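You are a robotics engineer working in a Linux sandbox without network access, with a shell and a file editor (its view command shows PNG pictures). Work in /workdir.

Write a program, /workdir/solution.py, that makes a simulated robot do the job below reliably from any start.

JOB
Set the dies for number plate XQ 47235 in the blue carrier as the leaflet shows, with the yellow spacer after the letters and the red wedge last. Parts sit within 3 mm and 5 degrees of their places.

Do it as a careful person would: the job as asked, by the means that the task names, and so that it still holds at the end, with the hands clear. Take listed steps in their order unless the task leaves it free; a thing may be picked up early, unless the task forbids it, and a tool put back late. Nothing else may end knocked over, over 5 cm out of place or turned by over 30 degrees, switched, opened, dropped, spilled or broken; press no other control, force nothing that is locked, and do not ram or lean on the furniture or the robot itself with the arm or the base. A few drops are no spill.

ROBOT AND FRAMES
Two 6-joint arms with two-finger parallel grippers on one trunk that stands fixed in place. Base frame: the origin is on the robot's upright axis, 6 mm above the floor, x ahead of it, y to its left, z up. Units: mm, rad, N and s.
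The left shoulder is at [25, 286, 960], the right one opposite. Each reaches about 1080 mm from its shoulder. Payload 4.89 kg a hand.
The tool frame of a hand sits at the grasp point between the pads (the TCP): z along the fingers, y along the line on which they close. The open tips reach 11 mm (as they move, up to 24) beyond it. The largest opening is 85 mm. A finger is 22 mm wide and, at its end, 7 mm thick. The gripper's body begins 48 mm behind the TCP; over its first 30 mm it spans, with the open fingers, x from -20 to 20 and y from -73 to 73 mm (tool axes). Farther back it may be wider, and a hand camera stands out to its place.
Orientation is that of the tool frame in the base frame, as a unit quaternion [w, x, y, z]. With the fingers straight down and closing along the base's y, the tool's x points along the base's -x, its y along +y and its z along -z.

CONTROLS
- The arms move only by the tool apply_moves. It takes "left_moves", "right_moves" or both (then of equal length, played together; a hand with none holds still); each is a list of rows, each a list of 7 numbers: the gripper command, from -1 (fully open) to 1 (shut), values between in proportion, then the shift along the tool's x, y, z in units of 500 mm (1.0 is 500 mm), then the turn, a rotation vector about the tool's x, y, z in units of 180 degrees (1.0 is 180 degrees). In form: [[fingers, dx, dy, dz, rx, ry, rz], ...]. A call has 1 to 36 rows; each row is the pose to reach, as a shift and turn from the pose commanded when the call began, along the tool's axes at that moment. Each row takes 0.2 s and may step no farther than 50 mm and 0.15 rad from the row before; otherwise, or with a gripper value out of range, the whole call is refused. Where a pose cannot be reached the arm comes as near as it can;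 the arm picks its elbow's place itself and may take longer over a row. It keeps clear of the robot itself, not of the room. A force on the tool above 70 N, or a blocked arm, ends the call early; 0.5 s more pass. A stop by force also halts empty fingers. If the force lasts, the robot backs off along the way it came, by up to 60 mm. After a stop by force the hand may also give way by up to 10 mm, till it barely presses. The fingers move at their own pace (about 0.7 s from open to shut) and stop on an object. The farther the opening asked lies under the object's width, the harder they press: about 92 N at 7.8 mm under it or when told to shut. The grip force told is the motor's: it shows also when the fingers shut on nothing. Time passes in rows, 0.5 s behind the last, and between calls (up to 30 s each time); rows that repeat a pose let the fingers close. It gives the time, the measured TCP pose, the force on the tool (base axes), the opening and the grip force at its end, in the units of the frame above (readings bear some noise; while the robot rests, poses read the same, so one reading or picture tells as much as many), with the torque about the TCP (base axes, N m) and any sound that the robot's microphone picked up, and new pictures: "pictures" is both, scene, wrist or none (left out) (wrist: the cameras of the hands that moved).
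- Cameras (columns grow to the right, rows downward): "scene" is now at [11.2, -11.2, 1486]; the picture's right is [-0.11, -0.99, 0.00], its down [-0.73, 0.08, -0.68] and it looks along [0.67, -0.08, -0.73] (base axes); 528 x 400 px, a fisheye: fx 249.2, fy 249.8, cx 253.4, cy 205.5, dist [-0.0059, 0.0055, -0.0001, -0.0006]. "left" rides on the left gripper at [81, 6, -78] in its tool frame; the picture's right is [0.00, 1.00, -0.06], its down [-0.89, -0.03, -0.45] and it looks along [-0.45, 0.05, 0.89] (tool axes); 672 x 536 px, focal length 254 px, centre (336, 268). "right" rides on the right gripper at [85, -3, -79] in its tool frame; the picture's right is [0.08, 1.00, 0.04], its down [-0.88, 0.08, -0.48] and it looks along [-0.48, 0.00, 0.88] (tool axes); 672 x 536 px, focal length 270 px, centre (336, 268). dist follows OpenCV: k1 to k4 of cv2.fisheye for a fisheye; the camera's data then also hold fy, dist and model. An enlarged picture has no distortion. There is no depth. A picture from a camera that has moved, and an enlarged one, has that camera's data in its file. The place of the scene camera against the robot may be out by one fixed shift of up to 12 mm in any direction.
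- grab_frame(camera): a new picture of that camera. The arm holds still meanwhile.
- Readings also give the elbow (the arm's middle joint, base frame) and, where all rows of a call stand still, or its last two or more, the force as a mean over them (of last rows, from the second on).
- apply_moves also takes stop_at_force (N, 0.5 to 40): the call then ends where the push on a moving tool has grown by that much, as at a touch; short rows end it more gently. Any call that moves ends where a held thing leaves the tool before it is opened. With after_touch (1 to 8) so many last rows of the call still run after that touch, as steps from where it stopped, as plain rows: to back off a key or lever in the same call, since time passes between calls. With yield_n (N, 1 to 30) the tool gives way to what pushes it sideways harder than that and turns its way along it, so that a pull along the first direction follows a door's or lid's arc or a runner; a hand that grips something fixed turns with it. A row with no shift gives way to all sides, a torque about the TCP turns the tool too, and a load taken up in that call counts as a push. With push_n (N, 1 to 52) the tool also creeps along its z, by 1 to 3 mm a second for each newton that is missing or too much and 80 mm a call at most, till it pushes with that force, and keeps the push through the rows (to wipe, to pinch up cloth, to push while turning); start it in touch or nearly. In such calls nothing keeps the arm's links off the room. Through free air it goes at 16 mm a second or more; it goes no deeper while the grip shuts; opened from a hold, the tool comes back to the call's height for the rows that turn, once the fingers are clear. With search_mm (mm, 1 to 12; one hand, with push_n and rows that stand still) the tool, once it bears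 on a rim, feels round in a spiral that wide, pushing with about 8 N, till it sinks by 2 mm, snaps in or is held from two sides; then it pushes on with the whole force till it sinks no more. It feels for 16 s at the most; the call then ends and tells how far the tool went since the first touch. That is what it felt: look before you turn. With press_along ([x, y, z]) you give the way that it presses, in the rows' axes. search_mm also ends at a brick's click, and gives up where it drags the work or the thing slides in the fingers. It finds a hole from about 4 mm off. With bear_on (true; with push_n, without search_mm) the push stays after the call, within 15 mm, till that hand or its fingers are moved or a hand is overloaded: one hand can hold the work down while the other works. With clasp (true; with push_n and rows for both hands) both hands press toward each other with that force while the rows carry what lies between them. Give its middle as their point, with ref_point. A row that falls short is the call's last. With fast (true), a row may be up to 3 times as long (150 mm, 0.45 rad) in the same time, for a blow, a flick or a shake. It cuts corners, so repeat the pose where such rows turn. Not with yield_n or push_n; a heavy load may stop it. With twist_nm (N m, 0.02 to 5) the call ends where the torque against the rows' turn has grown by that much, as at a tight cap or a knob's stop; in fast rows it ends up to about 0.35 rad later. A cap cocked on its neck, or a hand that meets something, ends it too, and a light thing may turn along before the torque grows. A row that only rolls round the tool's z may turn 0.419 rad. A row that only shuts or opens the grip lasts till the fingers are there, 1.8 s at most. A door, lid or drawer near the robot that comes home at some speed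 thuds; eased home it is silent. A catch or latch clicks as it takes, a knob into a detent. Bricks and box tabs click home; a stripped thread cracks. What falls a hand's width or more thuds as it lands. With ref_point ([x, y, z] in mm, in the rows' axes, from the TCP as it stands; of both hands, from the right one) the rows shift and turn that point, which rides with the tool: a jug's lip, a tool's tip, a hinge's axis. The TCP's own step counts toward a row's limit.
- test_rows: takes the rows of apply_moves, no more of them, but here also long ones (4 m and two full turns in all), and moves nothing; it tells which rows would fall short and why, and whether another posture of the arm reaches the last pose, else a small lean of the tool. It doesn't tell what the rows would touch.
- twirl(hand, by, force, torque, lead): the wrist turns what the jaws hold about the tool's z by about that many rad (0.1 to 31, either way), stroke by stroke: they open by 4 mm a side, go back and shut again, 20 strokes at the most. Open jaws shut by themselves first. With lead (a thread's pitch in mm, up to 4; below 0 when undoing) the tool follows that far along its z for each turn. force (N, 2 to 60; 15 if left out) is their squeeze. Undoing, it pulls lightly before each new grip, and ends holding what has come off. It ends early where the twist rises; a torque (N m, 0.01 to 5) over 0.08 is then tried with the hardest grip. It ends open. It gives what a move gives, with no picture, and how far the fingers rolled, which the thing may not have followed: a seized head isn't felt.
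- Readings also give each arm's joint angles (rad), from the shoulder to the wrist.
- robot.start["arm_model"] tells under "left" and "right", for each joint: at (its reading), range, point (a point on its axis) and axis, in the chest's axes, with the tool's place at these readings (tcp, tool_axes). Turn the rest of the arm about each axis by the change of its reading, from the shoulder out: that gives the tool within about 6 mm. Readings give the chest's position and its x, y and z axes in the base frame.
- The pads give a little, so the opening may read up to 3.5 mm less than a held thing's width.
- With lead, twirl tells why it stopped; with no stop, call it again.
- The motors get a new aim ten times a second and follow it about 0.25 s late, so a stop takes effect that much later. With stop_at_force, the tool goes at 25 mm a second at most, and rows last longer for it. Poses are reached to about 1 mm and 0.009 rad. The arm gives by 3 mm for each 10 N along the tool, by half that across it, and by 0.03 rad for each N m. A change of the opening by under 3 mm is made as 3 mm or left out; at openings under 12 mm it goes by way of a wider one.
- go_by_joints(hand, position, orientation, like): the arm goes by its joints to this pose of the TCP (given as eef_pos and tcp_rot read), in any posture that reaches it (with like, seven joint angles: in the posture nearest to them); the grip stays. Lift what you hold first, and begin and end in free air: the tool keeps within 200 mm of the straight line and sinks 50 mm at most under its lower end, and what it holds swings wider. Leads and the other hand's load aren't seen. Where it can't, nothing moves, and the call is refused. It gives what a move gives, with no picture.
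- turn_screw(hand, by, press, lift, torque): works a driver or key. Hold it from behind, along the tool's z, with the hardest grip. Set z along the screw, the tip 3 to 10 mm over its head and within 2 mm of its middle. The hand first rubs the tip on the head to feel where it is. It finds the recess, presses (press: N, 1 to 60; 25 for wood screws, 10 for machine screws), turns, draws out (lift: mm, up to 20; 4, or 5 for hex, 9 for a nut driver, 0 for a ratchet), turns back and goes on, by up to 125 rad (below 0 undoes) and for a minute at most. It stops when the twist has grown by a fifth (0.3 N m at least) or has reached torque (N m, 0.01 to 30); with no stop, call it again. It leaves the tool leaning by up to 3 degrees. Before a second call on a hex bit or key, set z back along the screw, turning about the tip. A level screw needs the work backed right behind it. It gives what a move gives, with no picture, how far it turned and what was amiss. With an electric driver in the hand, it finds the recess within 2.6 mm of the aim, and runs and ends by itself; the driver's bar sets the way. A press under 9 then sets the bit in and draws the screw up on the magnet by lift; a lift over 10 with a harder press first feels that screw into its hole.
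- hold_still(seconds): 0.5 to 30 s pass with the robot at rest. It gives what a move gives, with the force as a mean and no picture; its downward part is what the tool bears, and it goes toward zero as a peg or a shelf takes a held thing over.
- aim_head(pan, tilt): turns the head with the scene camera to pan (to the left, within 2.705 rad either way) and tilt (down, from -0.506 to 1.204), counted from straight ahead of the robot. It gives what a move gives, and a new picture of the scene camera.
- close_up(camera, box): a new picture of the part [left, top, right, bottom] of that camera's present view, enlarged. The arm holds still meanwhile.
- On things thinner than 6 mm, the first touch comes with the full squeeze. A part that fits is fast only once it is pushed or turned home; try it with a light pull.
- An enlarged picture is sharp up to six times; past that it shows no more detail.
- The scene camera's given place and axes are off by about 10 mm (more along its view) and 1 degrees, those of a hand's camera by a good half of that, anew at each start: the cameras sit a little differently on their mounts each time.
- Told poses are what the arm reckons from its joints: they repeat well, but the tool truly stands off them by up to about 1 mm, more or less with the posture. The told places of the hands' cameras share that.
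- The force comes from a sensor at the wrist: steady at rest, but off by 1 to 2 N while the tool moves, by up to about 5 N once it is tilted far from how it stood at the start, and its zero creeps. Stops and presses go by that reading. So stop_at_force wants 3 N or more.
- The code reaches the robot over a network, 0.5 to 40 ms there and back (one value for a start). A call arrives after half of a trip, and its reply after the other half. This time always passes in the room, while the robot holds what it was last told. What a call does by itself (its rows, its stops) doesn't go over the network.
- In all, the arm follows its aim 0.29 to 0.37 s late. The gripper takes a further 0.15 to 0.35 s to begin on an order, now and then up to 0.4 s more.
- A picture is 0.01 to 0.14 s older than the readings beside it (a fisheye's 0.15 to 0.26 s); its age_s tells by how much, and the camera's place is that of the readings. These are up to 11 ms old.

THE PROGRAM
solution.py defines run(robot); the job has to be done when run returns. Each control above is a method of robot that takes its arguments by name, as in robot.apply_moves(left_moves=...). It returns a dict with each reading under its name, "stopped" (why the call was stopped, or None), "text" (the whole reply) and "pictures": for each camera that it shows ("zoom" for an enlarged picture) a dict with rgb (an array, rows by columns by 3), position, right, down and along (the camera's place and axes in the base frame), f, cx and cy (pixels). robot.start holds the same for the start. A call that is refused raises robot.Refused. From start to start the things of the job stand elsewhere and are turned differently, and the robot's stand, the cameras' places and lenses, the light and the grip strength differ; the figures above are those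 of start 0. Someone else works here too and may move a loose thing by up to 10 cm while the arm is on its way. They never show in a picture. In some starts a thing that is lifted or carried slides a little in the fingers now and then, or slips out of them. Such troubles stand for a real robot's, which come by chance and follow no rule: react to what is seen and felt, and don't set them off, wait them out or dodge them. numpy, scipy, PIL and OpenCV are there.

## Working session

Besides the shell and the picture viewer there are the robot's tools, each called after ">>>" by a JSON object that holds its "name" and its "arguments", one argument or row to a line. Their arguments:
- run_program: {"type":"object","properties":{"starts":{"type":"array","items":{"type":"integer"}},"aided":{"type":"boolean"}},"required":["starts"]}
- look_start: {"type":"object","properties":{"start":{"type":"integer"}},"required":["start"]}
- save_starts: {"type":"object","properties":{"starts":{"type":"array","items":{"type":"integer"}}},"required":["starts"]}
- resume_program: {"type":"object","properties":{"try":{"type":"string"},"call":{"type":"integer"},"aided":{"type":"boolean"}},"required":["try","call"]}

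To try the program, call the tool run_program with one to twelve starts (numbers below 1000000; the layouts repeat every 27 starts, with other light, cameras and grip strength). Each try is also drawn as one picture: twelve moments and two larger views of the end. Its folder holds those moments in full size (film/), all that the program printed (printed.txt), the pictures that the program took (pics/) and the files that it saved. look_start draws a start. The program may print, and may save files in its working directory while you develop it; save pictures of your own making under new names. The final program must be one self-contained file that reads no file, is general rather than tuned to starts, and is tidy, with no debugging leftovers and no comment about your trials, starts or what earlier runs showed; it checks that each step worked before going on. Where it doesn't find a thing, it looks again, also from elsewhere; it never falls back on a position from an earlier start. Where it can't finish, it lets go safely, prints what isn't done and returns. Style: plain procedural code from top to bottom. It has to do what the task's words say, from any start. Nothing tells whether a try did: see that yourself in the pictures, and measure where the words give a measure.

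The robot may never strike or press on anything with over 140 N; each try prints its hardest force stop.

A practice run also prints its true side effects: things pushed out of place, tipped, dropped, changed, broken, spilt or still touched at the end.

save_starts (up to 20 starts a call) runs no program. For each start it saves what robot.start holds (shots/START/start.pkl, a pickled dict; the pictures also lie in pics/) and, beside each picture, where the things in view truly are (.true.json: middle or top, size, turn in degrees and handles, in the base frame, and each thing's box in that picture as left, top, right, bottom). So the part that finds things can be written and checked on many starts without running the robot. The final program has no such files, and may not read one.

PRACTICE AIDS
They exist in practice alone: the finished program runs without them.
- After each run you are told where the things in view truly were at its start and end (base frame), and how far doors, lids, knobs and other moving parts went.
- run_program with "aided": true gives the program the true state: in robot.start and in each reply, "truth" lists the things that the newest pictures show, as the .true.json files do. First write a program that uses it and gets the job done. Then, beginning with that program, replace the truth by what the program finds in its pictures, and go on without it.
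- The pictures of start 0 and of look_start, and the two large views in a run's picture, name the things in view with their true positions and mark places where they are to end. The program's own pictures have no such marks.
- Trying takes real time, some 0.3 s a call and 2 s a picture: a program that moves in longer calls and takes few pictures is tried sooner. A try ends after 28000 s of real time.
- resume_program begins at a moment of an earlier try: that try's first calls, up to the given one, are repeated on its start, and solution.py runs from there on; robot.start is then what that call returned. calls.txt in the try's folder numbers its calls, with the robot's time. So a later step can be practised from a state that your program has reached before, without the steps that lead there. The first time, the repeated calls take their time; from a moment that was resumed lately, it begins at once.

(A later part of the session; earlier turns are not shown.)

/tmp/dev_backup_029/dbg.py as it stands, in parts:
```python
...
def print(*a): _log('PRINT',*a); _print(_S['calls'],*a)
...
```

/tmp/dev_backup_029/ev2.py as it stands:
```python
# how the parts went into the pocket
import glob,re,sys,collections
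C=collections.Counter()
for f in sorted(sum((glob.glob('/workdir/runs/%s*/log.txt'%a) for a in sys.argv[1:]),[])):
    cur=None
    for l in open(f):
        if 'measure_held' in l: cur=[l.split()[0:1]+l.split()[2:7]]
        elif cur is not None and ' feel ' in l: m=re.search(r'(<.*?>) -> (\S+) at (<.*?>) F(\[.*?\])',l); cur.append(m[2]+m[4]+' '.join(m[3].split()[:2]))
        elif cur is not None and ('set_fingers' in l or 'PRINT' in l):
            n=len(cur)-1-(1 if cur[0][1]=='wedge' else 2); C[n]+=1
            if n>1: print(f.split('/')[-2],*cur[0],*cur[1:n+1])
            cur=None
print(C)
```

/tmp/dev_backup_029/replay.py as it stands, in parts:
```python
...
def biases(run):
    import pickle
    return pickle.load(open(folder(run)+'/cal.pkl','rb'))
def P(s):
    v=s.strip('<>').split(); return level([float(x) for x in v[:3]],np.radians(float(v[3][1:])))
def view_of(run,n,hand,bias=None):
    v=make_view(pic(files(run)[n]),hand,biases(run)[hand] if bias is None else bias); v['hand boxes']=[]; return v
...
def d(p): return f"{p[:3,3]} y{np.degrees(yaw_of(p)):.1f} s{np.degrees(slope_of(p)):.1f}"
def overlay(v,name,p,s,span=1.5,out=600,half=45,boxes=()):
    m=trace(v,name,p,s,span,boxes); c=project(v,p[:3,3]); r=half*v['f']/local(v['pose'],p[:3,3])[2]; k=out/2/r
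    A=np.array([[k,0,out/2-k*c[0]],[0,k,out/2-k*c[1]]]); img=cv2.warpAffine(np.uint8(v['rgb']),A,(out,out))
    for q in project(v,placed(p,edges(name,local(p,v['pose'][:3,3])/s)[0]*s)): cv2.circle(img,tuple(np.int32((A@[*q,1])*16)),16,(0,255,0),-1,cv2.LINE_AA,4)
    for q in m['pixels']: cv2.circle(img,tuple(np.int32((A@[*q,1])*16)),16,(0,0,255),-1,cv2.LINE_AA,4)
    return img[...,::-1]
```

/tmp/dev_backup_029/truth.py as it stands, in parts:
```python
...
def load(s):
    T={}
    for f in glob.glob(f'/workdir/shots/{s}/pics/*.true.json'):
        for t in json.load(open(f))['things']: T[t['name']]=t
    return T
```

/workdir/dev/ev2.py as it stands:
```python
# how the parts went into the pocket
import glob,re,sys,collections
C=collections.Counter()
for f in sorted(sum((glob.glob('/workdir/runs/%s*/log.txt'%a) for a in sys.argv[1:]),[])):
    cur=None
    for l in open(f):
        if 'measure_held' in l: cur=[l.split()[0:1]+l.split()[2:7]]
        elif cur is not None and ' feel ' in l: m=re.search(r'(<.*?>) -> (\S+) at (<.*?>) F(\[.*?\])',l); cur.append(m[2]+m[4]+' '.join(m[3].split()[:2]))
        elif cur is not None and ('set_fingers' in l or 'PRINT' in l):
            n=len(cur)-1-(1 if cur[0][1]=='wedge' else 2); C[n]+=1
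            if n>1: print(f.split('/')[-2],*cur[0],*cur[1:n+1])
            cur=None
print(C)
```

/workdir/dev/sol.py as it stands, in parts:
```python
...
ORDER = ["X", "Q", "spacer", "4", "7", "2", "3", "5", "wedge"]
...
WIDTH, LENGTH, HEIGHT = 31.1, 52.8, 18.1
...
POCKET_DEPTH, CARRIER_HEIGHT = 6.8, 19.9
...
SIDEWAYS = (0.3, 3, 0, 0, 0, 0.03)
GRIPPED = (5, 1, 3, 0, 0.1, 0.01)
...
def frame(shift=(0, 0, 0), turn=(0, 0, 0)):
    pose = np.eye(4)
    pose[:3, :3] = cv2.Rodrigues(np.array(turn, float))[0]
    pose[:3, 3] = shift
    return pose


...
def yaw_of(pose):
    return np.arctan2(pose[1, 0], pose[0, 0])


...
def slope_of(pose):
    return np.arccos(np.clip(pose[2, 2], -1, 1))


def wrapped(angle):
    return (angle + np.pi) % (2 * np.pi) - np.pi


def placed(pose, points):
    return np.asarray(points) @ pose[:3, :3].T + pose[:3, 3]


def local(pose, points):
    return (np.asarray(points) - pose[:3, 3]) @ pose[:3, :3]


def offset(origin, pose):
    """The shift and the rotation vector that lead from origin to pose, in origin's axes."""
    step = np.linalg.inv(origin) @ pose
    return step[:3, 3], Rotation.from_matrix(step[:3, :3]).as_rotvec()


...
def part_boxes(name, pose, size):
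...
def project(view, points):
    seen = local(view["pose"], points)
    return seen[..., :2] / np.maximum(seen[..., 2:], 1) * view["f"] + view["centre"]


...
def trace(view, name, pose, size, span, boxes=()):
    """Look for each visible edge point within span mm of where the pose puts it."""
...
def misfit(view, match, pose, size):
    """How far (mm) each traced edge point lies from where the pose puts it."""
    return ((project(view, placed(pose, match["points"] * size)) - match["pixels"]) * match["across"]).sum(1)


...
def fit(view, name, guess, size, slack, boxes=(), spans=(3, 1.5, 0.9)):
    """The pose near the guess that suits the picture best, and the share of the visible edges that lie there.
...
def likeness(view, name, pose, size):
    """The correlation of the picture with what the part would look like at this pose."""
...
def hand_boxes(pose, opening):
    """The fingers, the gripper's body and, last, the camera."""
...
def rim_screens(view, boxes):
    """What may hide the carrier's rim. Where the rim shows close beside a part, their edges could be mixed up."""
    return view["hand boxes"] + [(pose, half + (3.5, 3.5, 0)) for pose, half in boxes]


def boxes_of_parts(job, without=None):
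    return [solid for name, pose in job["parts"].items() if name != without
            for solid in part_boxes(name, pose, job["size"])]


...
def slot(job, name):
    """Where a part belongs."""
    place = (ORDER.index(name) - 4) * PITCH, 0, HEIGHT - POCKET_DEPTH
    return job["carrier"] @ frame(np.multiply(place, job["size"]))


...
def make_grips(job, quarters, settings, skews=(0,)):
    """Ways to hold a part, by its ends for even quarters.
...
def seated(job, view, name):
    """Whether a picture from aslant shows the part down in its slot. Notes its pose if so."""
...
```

>>> {"name": "run_program", "arguments": {
  "starts": [95,96,97,98,99,100],
  "aided": true
}}

```text
start 95: the program ran to its end; ended at 447 s after 234 calls; force stops 0; side effects: none; picture: runs/030_start95/film.png
truly, at the start (base frame, mm): letter x die middle [928.0, -369.0, 756.0], turned -13.0 degrees; letter q die middle [700.0, -4.0, 756.0], turned 163.0 degrees; seal spacer middle [764.0, -312.0, 755.0], turned -94.0 degrees; figure four die middle [816.0, -392.0, 756.0], turned -142.0 degrees; figure seven die middle [717.0, 324.0, 756.0], turned -15.0 degrees; figure two die middle [899.0, 128.0, 756.0], turned -49.0 degrees; figure three die middle [906.0, 207.0, 756.0], turned -65.0 degrees; figure five die middle [909.0, 444.0, 751.0], turned 129.0 degrees; locking wedge middle [933.0, -215.0, 763.0], turned -115.0 degrees; letter k die middle [739.0, 184.0, 756.0], turned -85.0 degrees; figure eight die middle [858.0, -251.0, 756.0], turned -85.0 degrees; figure one die middle [819.0, 191.0, 756.0], turned -85.0 degrees; die carrier middle [801.0, -33.0, 756.0], turned -85.0 degrees; die pan middle [829.0, -31.0, 747.0], turned -85.0 degrees
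truly, at the end (base frame, mm): letter x die middle [789.0, 99.0, 770.0], turned -85.0 degrees; letter q die middle [792.0, 66.0, 770.0], turned -85.0 degrees; seal spacer middle [795.0, 33.0, 769.0], turned 95.0 degrees; figure four die middle [798.0, 1.0, 770.0], turned -85.0 degrees; figure seven die middle [801.0, -32.0, 770.0], turned -85.0 degrees; figure two die middle [804.0, -65.0, 770.0], turned -85.0 degrees; figure three die middle [807.0, -97.0, 770.0], turned -85.0 degrees; figure five die middle [810.0, -130.0, 770.0], turned -85.0 degrees; locking wedge middle [813.0, -164.0, 777.0], turned -85.0 degrees; letter k die middle [739.0, 184.0, 756.0], turned -85.0 degrees
46 Trying again: X slipped out of the fingers.
190 Trying again: the left hand did not get through: stopped in row 8 (left hand): the held thing left the tool; the commanded pose is now the measured one.
234 All nine parts sit in their slots.
234 real 435 s

start 96: the program ran to its end; ended at 443 s after 225 calls; force stops 0; side effects: none; picture: runs/030_start96/film.png
truly, at the start (base frame, mm): letter x die middle [745.0, 90.0, 765.0], turned 143.0 degrees; letter q die middle [952.0, -19.0, 765.0], turned -130.0 degrees; seal spacer middle [922.0, -233.0, 763.0], turned 63.0 degrees; figure four die middle [807.0, 397.0, 765.0], turned 13.0 degrees; figure seven die middle [779.0, -290.0, 765.0], turned -55.0 degrees; figure two die middle [847.0, -414.0, 760.0], turned 132.0 degrees; figure three die middle [968.0, 250.0, 765.0], turned -67.0 degrees; figure five die middle [793.0, -194.0, 765.0], turned 32.0 degrees; locking wedge middle [959.0, 416.0, 771.0], turned 135.0 degrees; letter k die middle [796.0, 284.0, 765.0], turned -88.0 degrees;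 figure one die middle [878.0, 286.0, 765.0], turned -88.0 degrees; die carrier middle [847.0, 60.0, 764.0], turned -88.0 degrees; die pan middle [876.0, 61.0, 756.0], turned -88.0 degrees
truly, at the end (base frame, mm): letter x die middle [843.0, 184.0, 778.0], turned -88.0 degrees; letter q die middle [844.0, 153.0, 778.0], turned -88.0 degrees; seal spacer middle [845.0, 123.0, 776.0], turned 92.0 degrees; figure four die middle [846.0, 92.0, 778.0], turned -88.0 degrees; figure seven die middle [847.0, 62.0, 778.0], turned -88.0 degrees; figure two die middle [849.0, 31.0, 778.0], turned -88.0 degrees; figure three die middle [850.0, 1.0, 778.0], turned -88.0 degrees; figure five die middle [851.0, -30.0, 778.0], turned -88.0 degrees; locking wedge middle [852.0, -62.0, 784.0], turned 92.0 degrees; letter k die middle [796.0, 284.0, 765.0], turned -88.0 degrees
65 Trying again: the right hand did not get through: stopped in row 12 (right hand): the held thing left the tool; the commanded pose is now the measured one.
225 All nine parts sit in their slots.
225 real 417 s

start 97: the program ran to its end; ended at 595 s after 303 calls; force stops 0; side effects: none; picture: runs/030_start97/film.png
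truly, at the start (base frame, mm): letter x die middle [961.0, -236.0, 759.0], turned -159.0 degrees; letter q die middle [837.0, 417.0, 754.0], turned -42.0 degrees; seal spacer middle [779.0, -289.0, 758.0], turned 127.0 degrees; figure four die middle [939.0, -408.0, 759.0], turned -124.0 degrees; figure seven die middle [787.0, -386.0, 759.0], turned 132.0 degrees; figure two die middle [771.0, -435.0, 759.0], turned 53.0 degrees; figure three die middle [871.0, 304.0, 759.0], turned 143.0 degrees; figure five die middle [925.0, 220.0, 759.0], turned -95.0 degrees; locking wedge middle [954.0, 23.0, 766.0], turned -128.0 degrees; letter k die middle [789.0, 162.0, 759.0], turned -86.0 degrees; figure one die middle [871.0, 168.0, 759.0], turned -86.0 degrees
truly, at the end (base frame, mm): letter x die middle [839.0, 74.0, 773.0], turned -86.0 degrees; letter q die middle [841.0, 42.0, 773.0], turned -86.0 degrees; seal spacer middle [843.0, 11.0, 771.0], turned -86.0 degrees; figure four die middle [846.0, -21.0, 773.0], turned -86.0 degrees; figure seven die middle [848.0, -53.0, 773.0], turned -86.0 degrees; figure two die middle [850.0, -85.0, 773.0], turned -86.0 degrees; figure three die middle [852.0, -117.0, 773.0], turned -86.0 degrees; figure five die middle [855.0, -149.0, 773.0], turned -86.0 degrees; locking wedge middle [857.0, -182.0, 779.0], turned -86.0 degrees
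170 Trying again: the left hand did not get through: stopped in row 4 (left hand): the held thing left the tool; the commanded pose is now the measured one.
264 Trying again: the right hand did not get through: stopped in row 4 (right hand): the held thing left the tool; the commanded pose is now the measured one.
277 Trying again: the right hand did not get through: stopped in row 3 (right hand): the held thing left the tool; the commanded pose is now the measured one.
303 All nine parts sit in their slots.
303 real 546 s

start 98: the program ran to its end; ended at 415 s after 224 calls; force stops 0; side effects: none; picture: runs/030_start98/film.png
truly, at the start (base frame, mm): letter x die middle [725.0, -45.0, 752.0], turned 178.0 degrees; letter q die middle [903.0, -103.0, 752.0], turned 132.0 degrees; seal spacer middle [933.0, 328.0, 750.0], turned -82.0 degrees; figure four die middle [954.0, 233.0, 752.0], turned 84.0 degrees; figure seven die middle [726.0, 87.0, 752.0], turned 9.0 degrees; figure two die middle [849.0, -374.0, 752.0], turned 15.0 degrees; figure three die middle [787.0, -289.0, 752.0], turned -127.0 degrees; figure five die middle [698.0, -232.0, 752.0], turned -116.0 degrees; locking wedge middle [916.0, 57.0, 759.0], turned -60.0 degrees; letter k die middle [781.0, 196.0, 752.0], turned -94.0 degrees; figure one die middle [861.0, 190.0, 752.0], turned -94.0 degrees; figure eight die middle [829.0, -239.0, 752.0], turned -94.0 degrees; die carrier middle [808.0, -22.0, 751.0], turned -94.0 degrees; die pan middle [836.0, -24.0, 742.0], turned -94.0 degrees
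truly, at the end (base frame, mm): letter x die middle [818.0, 110.0, 765.0], turned -94.0 degrees; letter q die middle [815.0, 77.0, 765.0], turned -94.0 degrees; seal spacer middle [813.0, 45.0, 764.0], turned 86.0 degrees; figure four die middle [810.0, 12.0, 765.0], turned -94.0 degrees; figure seven die middle [807.0, -20.0, 765.0], turned -94.0 degrees; figure two die middle [805.0, -53.0, 765.0], turned -94.0 degrees; figure three die middle [803.0, -85.0, 765.0], turned -94.0 degrees; figure five die middle [800.0, -118.0, 765.0], turned -95.0 degrees; locking wedge middle [798.0, -151.0, 773.0], turned -95.0 degrees
224 All nine parts sit in their slots.
224 real 424 s

start 99: the program ran to its end; ended at 512 s after 256 calls; force stops 0; side effects: none; picture: runs/030_start99/film.png
truly, at the start (base frame, mm): letter x die middle [829.0, -200.0, 747.0], turned 57.0 degrees; letter q die middle [947.0, -227.0, 747.0], turned 89.0 degrees; seal spacer middle [946.0, -160.0, 746.0], turned -44.0 degrees; figure four die middle [924.0, 183.0, 747.0], turned -64.0 degrees; figure seven die middle [929.0, 330.0, 747.0], turned -33.0 degrees; figure two die middle [931.0, 31.0, 747.0], turned -176.0 degrees; figure three die middle [960.0, 590.0, 742.0], turned -57.0 degrees; figure five die middle [781.0, -269.0, 747.0], turned -71.0 degrees; locking wedge middle [901.0, 472.0, 754.0], turned -67.0 degrees; letter k die middle [764.0, 316.0, 747.0], turned -87.0 degrees
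truly, at the end (base frame, mm): letter x die middle [814.0, 234.0, 760.0], turned -87.0 degrees; letter q die middle [816.0, 202.0, 760.0], turned -87.0 degrees; seal spacer middle [817.0, 170.0, 759.0], turned 93.0 degrees; figure four die middle [819.0, 139.0, 760.0], turned -87.0 degrees; figure seven die middle [821.0, 107.0, 760.0], turned -87.0 degrees; figure two die middle [822.0, 76.0, 760.0], turned -87.0 degrees; figure three die middle [824.0, 44.0, 760.0], turned -87.0 degrees; figure five die middle [826.0, 12.0, 760.0], turned -87.0 degrees; locking wedge middle [827.0, -20.0, 768.0], turned -87.0 degrees; letter k die middle [764.0, 316.0, 747.0], turned -87.0 degrees
53 Trying again: X is not where it was.
215 Trying again: the right hand did not get through: stopped in row 5 (right hand): the held thing left the tool; the commanded pose is now the measured one.
256 All nine parts sit in their slots.
256 real 475 s

start 100: the program ran to its end; ended at 456 s after 246 calls; force stops 0; side effects: none; picture: runs/030_start100/film.png
truly, at the start (base frame, mm): letter x die middle [825.0, 329.0, 764.0], turned 96.0 degrees; letter q die middle [889.0, 15.0, 764.0], turned 110.0 degrees; seal spacer middle [847.0, -248.0, 763.0], turned 64.0 degrees; figure four die middle [655.0, 297.0, 764.0], turned -157.0 degrees; figure seven die middle [889.0, 222.0, 764.0], turned 159.0 degrees; figure two die middle [906.0, -305.0, 764.0], turned 50.0 degrees; figure three die middle [812.0, 476.0, 759.0], turned 63.0 degrees; figure five die middle [745.0, -225.0, 764.0], turned -164.0 degrees; locking wedge middle [913.0, -218.0, 771.0], turned -121.0 degrees; letter k die middle [706.0, 240.0, 764.0], turned -84.0 degrees; figure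 one die middle [788.0, 248.0, 764.0], turned -84.0 degrees; die carrier middle [771.0, 23.0, 764.0], turned -84.0 degrees; figure eight die middle [831.0, -194.0, 764.0], turned -84.0 degrees
truly, at the end (base frame, mm): letter x die middle [759.0, 148.0, 777.0], turned -84.0 degrees; letter q die middle [762.0, 117.0, 777.0], turned -84.0 degrees; seal spacer middle [765.0, 86.0, 776.0], turned -84.0 degrees; figure four die middle [768.0, 55.0, 777.0], turned -84.0 degrees; figure seven die middle [771.0, 25.0, 777.0], turned -84.0 degrees; figure two die middle [774.0, -6.0, 777.0], turned -84.0 degrees; figure three die middle [777.0, -37.0, 777.0], turned -84.0 degrees; figure five die middle [780.0, -67.0, 777.0], turned -84.0 degrees; locking wedge middle [784.0, -100.0, 784.0], turned -84.0 degrees; letter k die middle [706.0, 240.0, 764.0], turned -84.0 degrees; figure one die middle [788.0, 248.0, 764.0], turned -84.0 degrees
246 All nine parts sit in their slots.
246 real 445 s
```

```bash
cd /workdir && python3 dev/ev.py 030; python3 dev/ev2.py 030 | cut -c1-200; grep -c "seated.*False" runs/030*/log.txt; for s in 95 98; do grep "carrier view" runs/030_start$s/log.txt | cut -c1-110; done; cat > dev/ev4.py <<'E'
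# scatter of the carrier fits about the calibrated pose: insert views and inspection views
import glob,re,sys,pickle,numpy as np
np.set_printoptions(precision=2,suppress=True,linewidth=200)
for a in sys.argv[1:]:
    R={'ins':[],'insp':[]}
    for f in sorted(glob.glob('/workdir/runs/%s*/log.txt'%a)):
        C=pickle.load(open(f.replace('log.txt','cal.pkl'),'rb'))['carrier']; prev=''
        for l in open(f):
            m=re.search(r'fit -> \(<(\S+) (\S+) (\S+) y(\S+) s.*> ([\d.]+)\) carrier',l)
            if m:
                p=(np.array([float(x) for x in m.groups()[:3]])-C[:3,3])@C[:3,:3]
                R['ins' if 'measure_held' in prev else 'insp'].append([p[0],p[1],float(m[4])-np.degrees(np.arctan2(C[1,0],C[0,0])),float(m[5])])
            if 'TRUTH' not in l: prev=l
    for k,v in R.items():
        v=np.array(v); print(a,k,len(v),'mean',v.mean(0),'std',v.std(0),'min',v.min(0),'max',v.max(0))
E
python3 dev/ev4.py 026 027 030
```

```text
030_start100 flat: slope<0.7 merit>0.93 dz -2.6..0.2 | seat x -2.1..9.0 y 0.3..9.0 | carrier>0.51 F13 | moved: 
030_start95 flat: slope<0.5 merit>0.92 dz -1.1..-0.1 | seat x -2.0..-0.0 y -0.3..0.8 | carrier>1.00 F20 | moved: 
030_start96 flat: slope<0.8 merit>0.94 dz -1.2..-0.3 | seat x -2.0..0.4 y -0.3..1.1 | carrier>1.00 F16 | moved: 
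030_start97 flat: slope<0.6 merit>0.94 dz -1.1..-0.0 | seat x -1.8..0.9 y -0.4..1.0 | carrier>1.00 F6 | moved: 
030_start98 flat: slope<0.4 merit>0.92 dz -1.3..-0.6 | seat x -2.0..9.0 y -0.7..9.0 | carrier>0.89 F6 | moved: 
030_start99 flat: slope<1.4 merit>0.92 dz -2.3..0.2 | seat x -2.3..1.4 y -0.1..1.2 | carrier>0.81 F17 | moved: 
030_start95 172 3 {left w56 m6.5 tilt7.8 2.30[-2.2, 0.7, 1.8]<807.1 -97.5 1.17[-0.7, 0.9, -0.6]<807.5 -98.2
030_start97 104 4 {right w54 m6.5 tilt0.3 3.01[-2.9, -1.2, 4.1]<845.5 -23.5 0.84[0.6, -0.4, -0.7]<845.8 -23.4
Counter({1: 52, 2: 2, -1: 1})
runs/030_start100/log.txt:3
runs/030_start95/log.txt:0
runs/030_start96/log.txt:0
runs/030_start97/log.txt:0
runs/030_start98/log.txt:6
runs/030_start99/log.txt:0
 60  fit -> (<801.3 -32.7 766.4 y-84.9 s0.0> 1.00) carrier view#60 moved [ 0. -0.  0.]
 69  fit -> (<801.1 -32.8 766.4 y-85.0 s0.0> 1.00) carrier view#69 moved [ 0.  -0.3  0. ]
 78  fit -> (<800.8 -32.8 766.4 y-85.0 s0.0> 1.00) carrier view#78 moved [ 0.  -0.3  0. ]
 87  fit -> (<801.4 -32.9 766.4 y-85.0 s0.0> 1.00) carrier view#87 moved [0.1 0.3 0. ]
 98  fit -> (<800.8 -32.9 766.4 y-85.0 s0.0> 1.00) carrier view#98 moved [-0.  -0.6  0. ]
107  fit -> (<801.5 -32.8 766.4 y-85.0 s0.0> 1.00) carrier view#107 moved [-0.1  0.1  0. ]
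117  fit -> (<802.0 -32.7 766.4 y-84.9 s0.0> 1.00) carrier view#117 moved [-0.   0.6  0. ]
126  fit -> (<801.5 -33.0 766.4 y-85.0 s0.0> 1.00) carrier view#126 moved [ 0.2 -0.   0. ]
136  fit -> (<801.4 -33.0 766.4 y-84.9 s0.0> 1.00) carrier view#136 moved [ 0. -0.  0.]
145  fit -> (<800.9 -32.7 766.4 y-84.9 s0.0> 1.00) carrier view#145 moved [-0.3 -0.5  0. ]
154  fit -> (<800.9 -32.7 766.4 y-84.9 s0.0> 1.00) carrier view#154 moved [-0.  0.  0.]
163  fit -> (<801.1 -32.8 766.4 y-84.9 s0.0> 1.00) carrier view#163 moved [0.1 0.2 0. ]
172  fit -> (<801.5 -32.7 766.4 y-85.0 s0.0> 1.00) carrier view#172 moved [0.  0.4 0. ]
182  fit -> (<801.6 -32.9 766.4 y-84.9 s0.0> 1.00) carrier view#182 moved [0.2 0.5 0. ]
204  fit -> (<801.6 -32.9 766.4 y-85.0 s0.0> 1.00) carrier view#204 moved [-0.  0.  0.]
213  fit -> (<800.9 -32.7 766.4 y-84.9 s0.0> 1.00) carrier view#213 moved [-0.2 -0.7  0. ]
225  fit -> (<801.0 -32.7 766.4 y-84.9 s0.0> 1.00) carrier view#225 moved [0.  0.1 0. ]
233  fit -> (<802.0 -32.8 766.4 y-84.9 s0.0> 1.00) carrier view#233 moved [0.1 1.1 0. ]
 47  fit -> (<808.3 -21.7 761.5 y-94.2 s0.0> 1.00) carrier view#47 moved [0.  0.7 0. ]
 56  fit -> (<807.8 -21.3 761.5 y-94.2 s0.0> 1.00) carrier view#56 moved [-0.3  0.1  0. ]
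 67  fit -> (<807.6 -21.3 761.5 y-94.2 s0.0> 0.99) carrier view#67 moved [-0.  -0.2  0. ]
 77  fit -> (<807.5 -21.3 761.5 y-94.2 s0.0> 1.00) carrier view#77 moved [ 0.  -0.3  0. ]
 88  fit -> (<808.4 -21.4 761.5 y-94.2 s0.0> 1.00) carrier view#88 moved [-0.   0.9  0. ]
 97  fit -> (<807.9 -21.2 761.5 y-94.2 s0.0> 1.00) carrier view#97 moved [-0.2  0.4  0. ]
107  fit -> (<808.2 -21.2 761.5 y-94.2 s0.0> 1.00) carrier view#107 moved [-0.   0.4  0. ]
116  fit -> (<807.5 -21.4 761.5 y-94.1 s0.0> 1.00) carrier view#116 moved [ 0.2 -0.3  0. ]
125  fit -> (<808.1 -21.4 761.5 y-94.2 s0.0> 1.00) carrier view#125 moved [0.  0.6 0. ]
134  fit -> (<807.6 -21.7 761.5 y-94.2 s0.0> 1.00) carrier view#134 moved [0.4 0.1 0. ]
144  fit -> (<807.8 -21.7 761.5 y-94.2 s0.0> 1.00) carrier view#144 moved [-0.   0.2  0. ]
153  fit -> (<807.5 -21.2 761.5 y-94.2 s0.0> 1.00) carrier view#153 moved [-0.5 -0.1  0. ]
162  fit -> (<807.7 -21.2 761.5 y-94.2 s0.0> 1.00) carrier view#162 moved [0.  0.2 0. ]
171  fit -> (<807.4 -21.1 761.5 y-94.2 s0.0> 1.00) carrier view#171 moved [-0.1 -0.1  0. ]
180  fit -> (<807.9 -21.2 761.5 y-94.2 s0.0> 1.00) carrier view#180 moved [0.  0.4 0. ]
189  fit -> (<807.8 -21.2 761.5 y-94.2 s0.0> 1.00) carrier view#189 moved [0.1 0.4 0. ]
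201  fit -> (<807.2 -21.5 761.5 y-94.2 s0.0> 1.00) carrier view#201 moved [ 0.3 -0.6  0. ]
206  fit -> (<807.3 -21.3 761.5 y-94.1 s0.0> 1.00) carrier view#206 moved [ 0.1 -0.5  0. ]
211  fit -> (<806.9 -21.5 761.5 y-94.1 s0.0> 1.00) carrier view#211 moved [ 0.3 -0.9  0. ]
221  fit -> (<808.3 -17.6 761.5 y-94.1 s0.0> 0.89) carrier view#221 moved [-3.6  0.2  0. ]
223  fit -> (<807.8 -21.5 761.5 y-94.1 s0.0> 1.00) carrier view#223 moved [ 3.9 -0.1  0. ]
026 ins 109 mean [-0.13  0.06 -0.02  0.99] std [0.38 0.3  0.05 0.02] min [-1.03 -0.97 -0.16  0.86] max [0.71 0.89 0.22 1.  ]
026 insp 109 mean [-0.24  0.27 -0.04  0.99] std [0.4  0.31 0.05 0.03] min [-1.14 -0.38 -0.16  0.75] max [0.67 0.88 0.04 1.  ]
027 ins 109 mean [-0.12  0.   -0.02  0.99] std [0.46 0.39 0.05 0.03] min [-1.14 -0.81 -0.22  0.82] max [0.86 0.79 0.08 1.  ]
027 insp 108 mean [-0.2   0.22 -0.02  1.  ] std [0.44 0.31 0.04 0.01] min [-1.11 -0.35 -0.12  0.94] max [0.74 1.37 0.1  1.  ]
030 ins 58 mean [-0.16  0.08 -0.02  0.97] std [0.41 0.36 0.05 0.1 ] min [-1.06 -0.73 -0.12  0.51] max [0.92 0.75 0.11 1.  ]
030 insp 58 mean [-0.29 -0.08  0.02  0.99] std [0.64 0.54 0.05 0.02] min [-4.04 -1.27 -0.08  0.89] max [0.98 0.85 0.09 1.  ]
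```

```bash
cd /workdir && awk '$1>=189 && $1<=219' runs/030_start98/log.txt | grep -v "find_parts\| pick \| examine \|= -> True" | cut -c1-180 | tail -52; grep -B3 -A1 -E "0\.[5-8][0-9]\) carrier view" runs/030_start100/log.txt runs/030_start99/log.txt -h | grep -v TRUTH | cut -c1-170
```

```text
189  seated  view#189 Q -> True [-0.2  0.9  0. ]
189  seated  view#189 spacer -> True [-0.4  0.3  0. ]
189  seated  view#189 4 -> True [-0.9  0.6  0. ]
189  seated  view#189 7 -> True [-1.1  0.2  0. ]
189  seated  view#189 2 -> True [-1.3  0.5  0. ]
189  seated  view#189 3 -> True [-1.8  0.7  0. ]
189  seated  view#189 5 -> True [-2.   0.6  0. ]
189 plan  wedge -> ({left w33 m6.5 tilt-0.0 tcp[ 0.   0.  18.4]} <703.0 -149.3 759.6 y-4.2 s0.0>) 
192  best_fit -> (<916.3 57.7 758.3 y-59.7 s0.2> 0.99) wedge view#192 moved [-0.8 -1.   1.8]
192  best_fit -> (<916.3 57.7 758.3 y-59.7 s0.0> 0.99) wedge view#192 moved [ 0.   0.  -0.1]
192 = -> False 
192 plan  wedge -> ({left w55 m6.5 tilt-15.0 tcp[-5.9  0.  12.5]} None) 
194  best_fit -> (<915.7 57.3 758.2 y-59.6 s0.2> 1.00) wedge view#194 moved [ 0.1 -0.8 -0.1]
194  best_fit -> (<915.7 57.3 758.2 y-59.6 s0.0> 1.00) wedge view#194 moved [-0.  0.  0.]
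196  feel  left <912.7 62.4 770.7 y-59.6 s165.0> -> 0.69 at <912.5 63.0 770.9 y-59.4 s165.0> F[1.1, 0.0, 0.4] w68.3/0 
197  set_fingers  left 45.40 -> None at <912.5 63.1 771.1 y-59.4 s165.0> F[1.7, 0.7, 1.1] w55.2/62 
198     TRUTH locking wedge [916.0, 57.0, 770.0] -60.0 0 [753.0, 788.0] 
199     TRUTH locking wedge [916.0, 56.0, 805.0] -60.0 0 [788.0, 823.0] 
199 insert  wedge {left w55 m6.5 tilt-15.0 tcp[-5.9  0.  12.5]}
200     TRUTH locking wedge [800.0, -122.0, 806.0] -94.0 0 [788.0, 824.0] 
201   best_fit -> (<799.6 -126.3 810.5 y-94.1 s26.3> 0.82) wedge view#201 moved [ 5.7 -0.7  4.8]
201  measure_held  wedge {left w55 m6.5 tilt-41.7 tcp[-13.9   0.7   1.7]} -> (view#201 <799.6 -126.3 810.5 y-94.1 s26.3>) {left w55 m6.5 tilt-41.7 tcp[-13.9   0.7   1.7]}
201  fit -> (<807.2 -21.5 761.5 y-94.2 s0.0> 1.00) carrier view#201 moved [ 0.3 -0.6  0. ]
202     TRUTH locking wedge [799.0, -150.0, 800.0] -94.0 27 [776.0, 823.0] 
203      TRUTH locking wedge [798.0, -151.0, 777.0] -94.0 27 [753.0, 800.0] 
203  feel  left <799.4 -138.2 776.6 y-94.1 s138.3> -> 8.14 at <799.1 -139.4 784.6 y-94.3 s137.9> F[0.8, -2.9, 1.8] w55.2/62 stopped in row 13 (left hand): the force on the tool cha
204     TRUTH locking wedge [799.0, -149.0, 799.0] -94.0 26 [776.0, 823.0] 
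205     TRUTH locking wedge [801.0, -117.0, 799.0] -94.0 27 [776.0, 822.0] 
206   best_fit -> (<801.0 -119.5 806.0 y-94.2 s3.4> 0.83) wedge view#206 moved [0.4 0.4 0.9]
206  measure_held  wedge {left w55 m6.5 tilt-44.9 tcp[-14.3   0.3   0. ]} -> (view#206 <801.0 -119.5 806.0 y-94.2 s3.4>) {left w55 m6.5 tilt-44.9 tcp[-14.3   0.3   0. ]}
206  fit -> (<807.3 -21.3 761.5 y-94.1 s0.0> 1.00) carrier view#206 moved [ 0.1 -0.5  0. ]
207     TRUTH locking wedge [798.0, -150.0, 798.0] -94.0 30 [774.0, 821.0] 
208      TRUTH locking wedge [798.0, -151.0, 777.0] -94.0 30 [754.0, 801.0] 
208  feel  left <799.2 -137.5 774.9 y-94.0 s135.1> -> 9.89 at <799.2 -138.9 784.7 y-93.8 s135.3> F[1.1, -2.5, 0.5] w55.2/62 stopped in row 13 (left hand): the force on the tool cha
209     TRUTH locking wedge [798.0, -148.0, 798.0] -94.0 30 [774.0, 821.0] 
209    play short <799.2 -137.5 805.5 y-94.0 s135.1> at <799.6 -135.3 805.2 y-94.0 s134.8> F[0.5, -0.5, -0.6] w55.2/62  None
210     TRUTH locking wedge [801.0, -117.0, 798.0] -94.0 30 [775.0, 822.0] 
211   best_fit -> (<800.7 -119.4 805.8 y-94.0 s0.8> 0.80) wedge view#211 moved [ 0.4 -0.4 -0. ]
211  measure_held  wedge {left w55 m6.5 tilt-46.0 tcp[-14.7   0.7  -0.2]} -> (view#211 <800.7 -119.4 805.8 y-94.0 s0.8>) {left w55 m6.5 tilt-46.0 tcp[-14.7   0.7  -0.2]}
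211  fit -> (<806.9 -21.5 761.5 y-94.1 s0.0> 1.00) carrier view#211 moved [ 0.3 -0.9  0. ]
212     TRUTH figure five die [799.0, -133.0, 765.0] -93.0 0 [755.0, 776.0] 
212     TRUTH locking wedge [798.0, -149.0, 798.0] -94.0 31 [774.0, 822.0] 
213      TRUTH figure five die [801.0, -118.0, 765.0] -94.0 0 [755.0, 776.0] 
213      TRUTH locking wedge [798.0, -150.0, 779.0] -94.0 31 [755.0, 803.0] 
213  feel  left <799.3 -137.3 774.7 y-94.0 s134.0> -> 11.15 at <799.2 -137.5 785.8 y-94.2 s134.0> F[0.2, -2.0, 0.2] w55.2/63 stopped in row 13 (left hand): the force on the tool ch
214     TRUTH locking wedge [799.0, -149.0, 799.0] -94.0 31 [775.0, 823.0] 
214 = -> False 
216     TRUTH locking wedge [799.0, -150.0, 779.0] -94.0 31 [755.0, 803.0] 
216 feel  left <799.7 -136.7 735.5 y-94.0 s133.9> -> 50.75 at <799.6 -137.2 786.2 y-93.7 s133.8> F[0.6, -1.4, 0.9] w55.2/62 stopped in row 11 (left hand): the force on the tool cha
217     TRUTH locking wedge [798.0, -151.0, 773.0] -95.0 1 [755.0, 791.0] 
217 set_fingers  left 63.40 -> None at <799.8 -135.6 786.1 y-93.7 s133.8> F[0.9, -0.6, 0.5] w64.1/0 
218 inspect  left (X Q spacer 4 7 2 3 5 wedge)
110   best_fit -> (<771.7 21.7 816.5 y-84.1 s0.2> 0.91) 4 view#110 moved [0.9 0.1 0.2]
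110  measure_held  4 {left w52 m6.5 tilt-0.1 tcp[-0.9 -0.1 11.5]} -> (view#110 <771.7 21.7 816.5 y-84.1 s0.2>) {left w52 m6.5 tilt-0.1 tcp[-0.9 -0.1 11.5]}
110  fit -> (<771.0 23.0 773.9 y-84.4 s0.0> 0.77) carrier view#110 moved [-0. -1.  0.]
--
128   best_fit -> (<766.8 55.6 816.1 y-84.5 s0.2> 0.93) 7 view#128 moved [ 0.3 -0.2 -0.4]
128  measure_held  7 {left w52 m6.5 tilt-0.0 tcp[-0.3  0.2 12. ]} -> (view#128 <766.8 55.6 816.1 y-84.5 s0.2>) {left w52 m6.5 tilt-0.0 tcp[-0.3  0.2 12. ]}
128  fit -> (<771.2 23.8 773.9 y-84.3 s0.0> 0.51) carrier view#128 moved [0. 1. 0.]
128 = -> False 
--
152   best_fit -> (<773.5 -9.3 817.2 y-83.8 s0.3> 0.93) 7 view#152 moved [-0.3 -0.2  0.5]
152  measure_held  7 {left w52 m6.5 tilt0.1 tcp[ 0.3  0.2 11.1]} -> (view#152 <773.5 -9.3 817.2 y-83.8 s0.3>) {left w52 m6.5 tilt0.1 tcp[ 0.3  0.2 11.1]}
152  fit -> (<770.9 22.2 773.9 y-84.4 s0.0> 0.61) carrier view#152 moved [0.  0.4 0. ]
--
199   best_fit -> (<782.4 -70.0 817.0 y-83.9 s0.2> 0.93) 3 view#199 moved [-0.8 -0.  -0.2]
199  measure_held  3 {left w52 m3.5 tilt0.0 tcp[ 0.8  0.  11.8]} -> (view#199 <782.4 -70.0 817.0 y-83.9 s0.2>) {left w52 m3.5 tilt0.0 tcp[ 0.8  0.  11.8]}
199  fit -> (<771.2 23.1 773.9 y-84.4 s0.0> 0.68) carrier view#199 moved [-0.  -0.9  0. ]
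--
 68   best_fit -> (<811.0 265.8 797.1 y-87.0 s1.4> 0.97) X view#68 moved [ 0.5 -0.6 -3.9]
 68  measure_held  X {left w54 m6.5 tilt-1.4 tcp[-0.8  0.6 15. ]} -> (view#68 <811.0 265.8 797.1 y-87.0 s1.4>) {left w54 m6.5 tilt-1.4 tcp[-0.8  0.6 15. ]}
 68  fit -> (<820.0 105.9 757.2 y-86.9 s0.0> 0.81) carrier view#68 moved [ 0.6 -0.3  0. ]
--
247   best_fit -> (<829.6 -52.9 798.4 y-86.7 s2.0> 0.90) wedge view#247 moved [ 0.3  0.5 -1. ]
247  measure_held  wedge {left w54 m6.5 tilt2.0 tcp[-0.7 -0.5 12.1]} -> (view#247 <829.6 -52.9 798.4 y-86.7 s2.0>) {left w54 m6.5 tilt2.0 tcp[-0.7 -0.5 12.1]}
247  fit -> (<820.5 106.9 757.2 y-86.9 s0.0> 0.81) carrier view#247 moved [0.  0.1 0. ]
```

```bash
cd /workdir/dev && cat > /tmp/a.py <<'E'
from replay import *
v=view_of('30_98',201,'left'); cal=biases('30_98'); s=cal['size']
tool=v['told']@np.linalg.inv(cal['mount']['left'])
boxes=hand_boxes(tool,LENGTH*s-2)[:4]
job={'size':s,'failed':[]}
om=(POCKET_DEPTH - HEIGHT / 2) * s + 2.2; t=np.radians(15)
gs=[g for tt in (t,-t) for g in make_grips(job,(0,2),[(tt,0,(om+11*np.sin(t))/np.cos(t))]) if g['hand']=='left']
g=min(gs,key=lambda g:slope_of(tool@np.linalg.inv(g['tool']))+abs(wrapped(yaw_of(tool@np.linalg.inv(g['tool']))+1.6)))
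guess=tool@np.linalg.inv(g['tool']); print(d(guess), local(guess,v['pose'][:3,3]))
slides = sorted(product((0, 4, -4, 8, -8), (0, -4, 4, -8), (0, 0.2, -0.2)), key=np.linalg.norm)
R=[]
for x,z,p in slides:
    pose,sh=fit(v,'wedge',guess@frame((x,0,z),(0,p,0)),s,GRIPPED,boxes); lk=likeness(v,'wedge',pose,s); R.append((pose,sh,lk))
    if len(R)<8 or min(lk,sh+.15)>.75: print((x,z,p),offset(guess,pose)[0],np.degrees(offset(guess,pose)[1][1]).round(1),'share %.2f like %.2f'%(sh,lk))
b=max(R,key=lambda r:min(r[2],r[1]+.15)+.3*r[1])
cv2.imwrite('/tmp/m.png',np.hstack([overlay(v,'wedge',guess,s,1.5,700,42,boxes),overlay(v,'wedge',b[0],s,1.5,700,42,boxes)]))
ims=[]
cal=biases('30_100'); s=cal['size']
for n,h in ((128,'<766.8 55.6 816.1 y-84.5 s0.2>'),(152,'<773.5 -9.3 817.2 y-83.8 s0.3>')):
    v=view_of('30_100',n,'left'); tool=v['told']@np.linalg.inv(cal['mount']['left']); v['hand boxes']=hand_boxes(tool,52)[:-1]
    job={'carrier':cal['carrier'],'size':s,'parts':{}}
    for q in ORDER[:4]: job['parts'][q]=slot(job,q)
    boxes=rim_screens(v,boxes_of_parts(job)+part_boxes('7',P(h),s)); g=cal['carrier']
    img=np.uint8(v['rgb']).copy(); m=trace(v,'carrier',g,s,3,boxes)
    for q in project(v,placed(g,m['points']*s)): cv2.circle(img,tuple(np.int32(q*16)),20,(0,255,0),-1,cv2.LINE_AA,4)
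    for q in m['pixels']: cv2.circle(img,tuple(np.int32(q*16)),20,(255,0,0),-1,cv2.LINE_AA,4)
    ims.append(img[...,::-1]); print(m['visible'],len(m['points']),fit(v,'carrier',g,s,SIDEWAYS,boxes)[1]); print(misfit(v,m,g,s).round(1))
cv2.imwrite('/tmp/m2.png',np.hstack(ims))
E
PYTHONPATH=$PYTHONPATH:. python3 /tmp/a.py
```

```text
[ 800.58 -120.49  806.12] y-94.0 s0.3 [ 57.28  -1.88 107.16]
(0, 0, 0) [ 0.72 -0.66 -0.8 ] 0.3 share 0.68 like 0.94
(0, 0, 0.2) [ 2.9  -0.01  3.09] 6.5 share 0.56 like 0.90
(0, 0, -0.2) [ 0.71 -0.66 -0.81] 0.2 share 0.68 like 0.94
(0, -4, 0) [ 0.7  -0.66 -0.83] 0.2 share 0.68 like 0.94
(0, 4, 0) [ 0.74 -0.66 -0.76] 0.3 share 0.68 like 0.94
(4, 0, 0) [ 0.72 -0.66 -0.79] 0.3 share 0.68 like 0.94
(-4, 0, 0) [-0.01 -0.64 -1.4 ] -4.3 share 0.39 like 0.92
(0, -4, -0.2) [ 0.7  -0.66 -0.84] 0.2 share 0.68 like 0.94
(0, 4, -0.2) [ 0.73 -0.66 -0.78] 0.3 share 0.68 like 0.94
(4, 0, -0.2) [ 0.72 -0.66 -0.81] 0.2 share 0.69 like 0.94
(4, 4, 0) [ 0.74 -0.66 -0.75] 0.3 share 0.68 like 0.94
(-4, -4, 0) [ 0.7  -0.66 -0.84] 0.2 share 0.68 like 0.94
(4, 4, 0.2) [ 5.9  -0.63  4.31] 26.6 share 0.68 like 0.89
(4, 4, -0.2) [ 0.73 -0.66 -0.78] 0.3 share 0.68 like 0.94
(-4, -4, -0.2) [ 0.7  -0.66 -0.84] 0.2 share 0.69 like 0.94
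(0, -8, -0.2) [ 0.68 -0.66 -0.88] 0.2 share 0.68 like 0.94
(-4, -8, 0) [ 0.68 -0.66 -0.88] 0.2 share 0.68 like 0.94
(4, -8, 0.2) [ 5.82 -0.63  4.16] 26.5 share 0.70 like 0.89
(-4, -8, 0.2) [ 0.7  -0.66 -0.84] 0.3 share 0.70 like 0.94
(-4, -8, -0.2) [ 0.68 -0.66 -0.88] 0.2 share 0.68 like 0.94
(8, 4, 0.2) [ 5.9  -0.64  4.32] 26.6 share 0.70 like 0.89
98 98 0.5
[0.9 0.9 0.9 1.  0.9 1.  0.9 1.  0.9 0.9 0.9 0.9 1.  0.9 0.9 0.9 0.9 0.9 0.9 0.9 0.8 0.9 0.9 0.9 0.9 0.9 0.9 0.9 0.9 0.9 0.9 0.9 0.9 0.9 1.  0.9 0.8 0.8 0.8 0.9 0.9 1.  0.8 0.9 0.8 0.9 0.8 0.9 0.3
 0.3 0.4 0.3 0.4 0.2 0.3 0.3 0.3 0.2 0.3 0.3 0.2 0.2 0.3 0.3 0.2 0.3 0.2 0.2 0.2 0.3 0.2 0.3 0.2 0.2 0.3 0.2 0.2 0.2 0.2 0.2 0.2 0.2 0.2 0.2 0.2 0.2 0.1 0.2 0.2 0.2 0.2 0.2 0.2 0.1 0.2 0.2 0.1 0.2]
98 98 0.5714285714285714
[ 1.   1.2  1.1  1.1  1.   1.1  1.   1.1  1.1  1.2  1.2  1.2  1.2  1.1  1.2  1.2  1.2  1.2  1.2  1.2  1.2  1.2  1.2  1.2  1.2  1.2  1.2  1.2  1.2  1.2  1.2  1.2  1.2  1.2  1.2  1.2  1.2  1.2  1.2
  1.2  1.2  1.2  1.2  1.2  1.2  1.2  1.2  1.2  1.2 -0.2 -0.2 -0.2 -0.2 -0.2 -0.2 -0.3 -0.2 -0.2 -0.2 -0.2 -0.2 -0.2 -0.2 -0.2 -0.2 -0.3 -0.2 -0.2 -0.2 -0.2 -0.2 -0.2 -0.2 -0.2 -0.2 -0.2 -0.2 -0.2
 -0.2 -0.2 -0.2 -0.2 -0.2 -0.2 -0.2 -0.2 -0.2 -0.2 -0.2 -0.2 -0.2 -0.2 -0.3 -0.2 -0.2 -0.3 -0.2 -0.2]
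```

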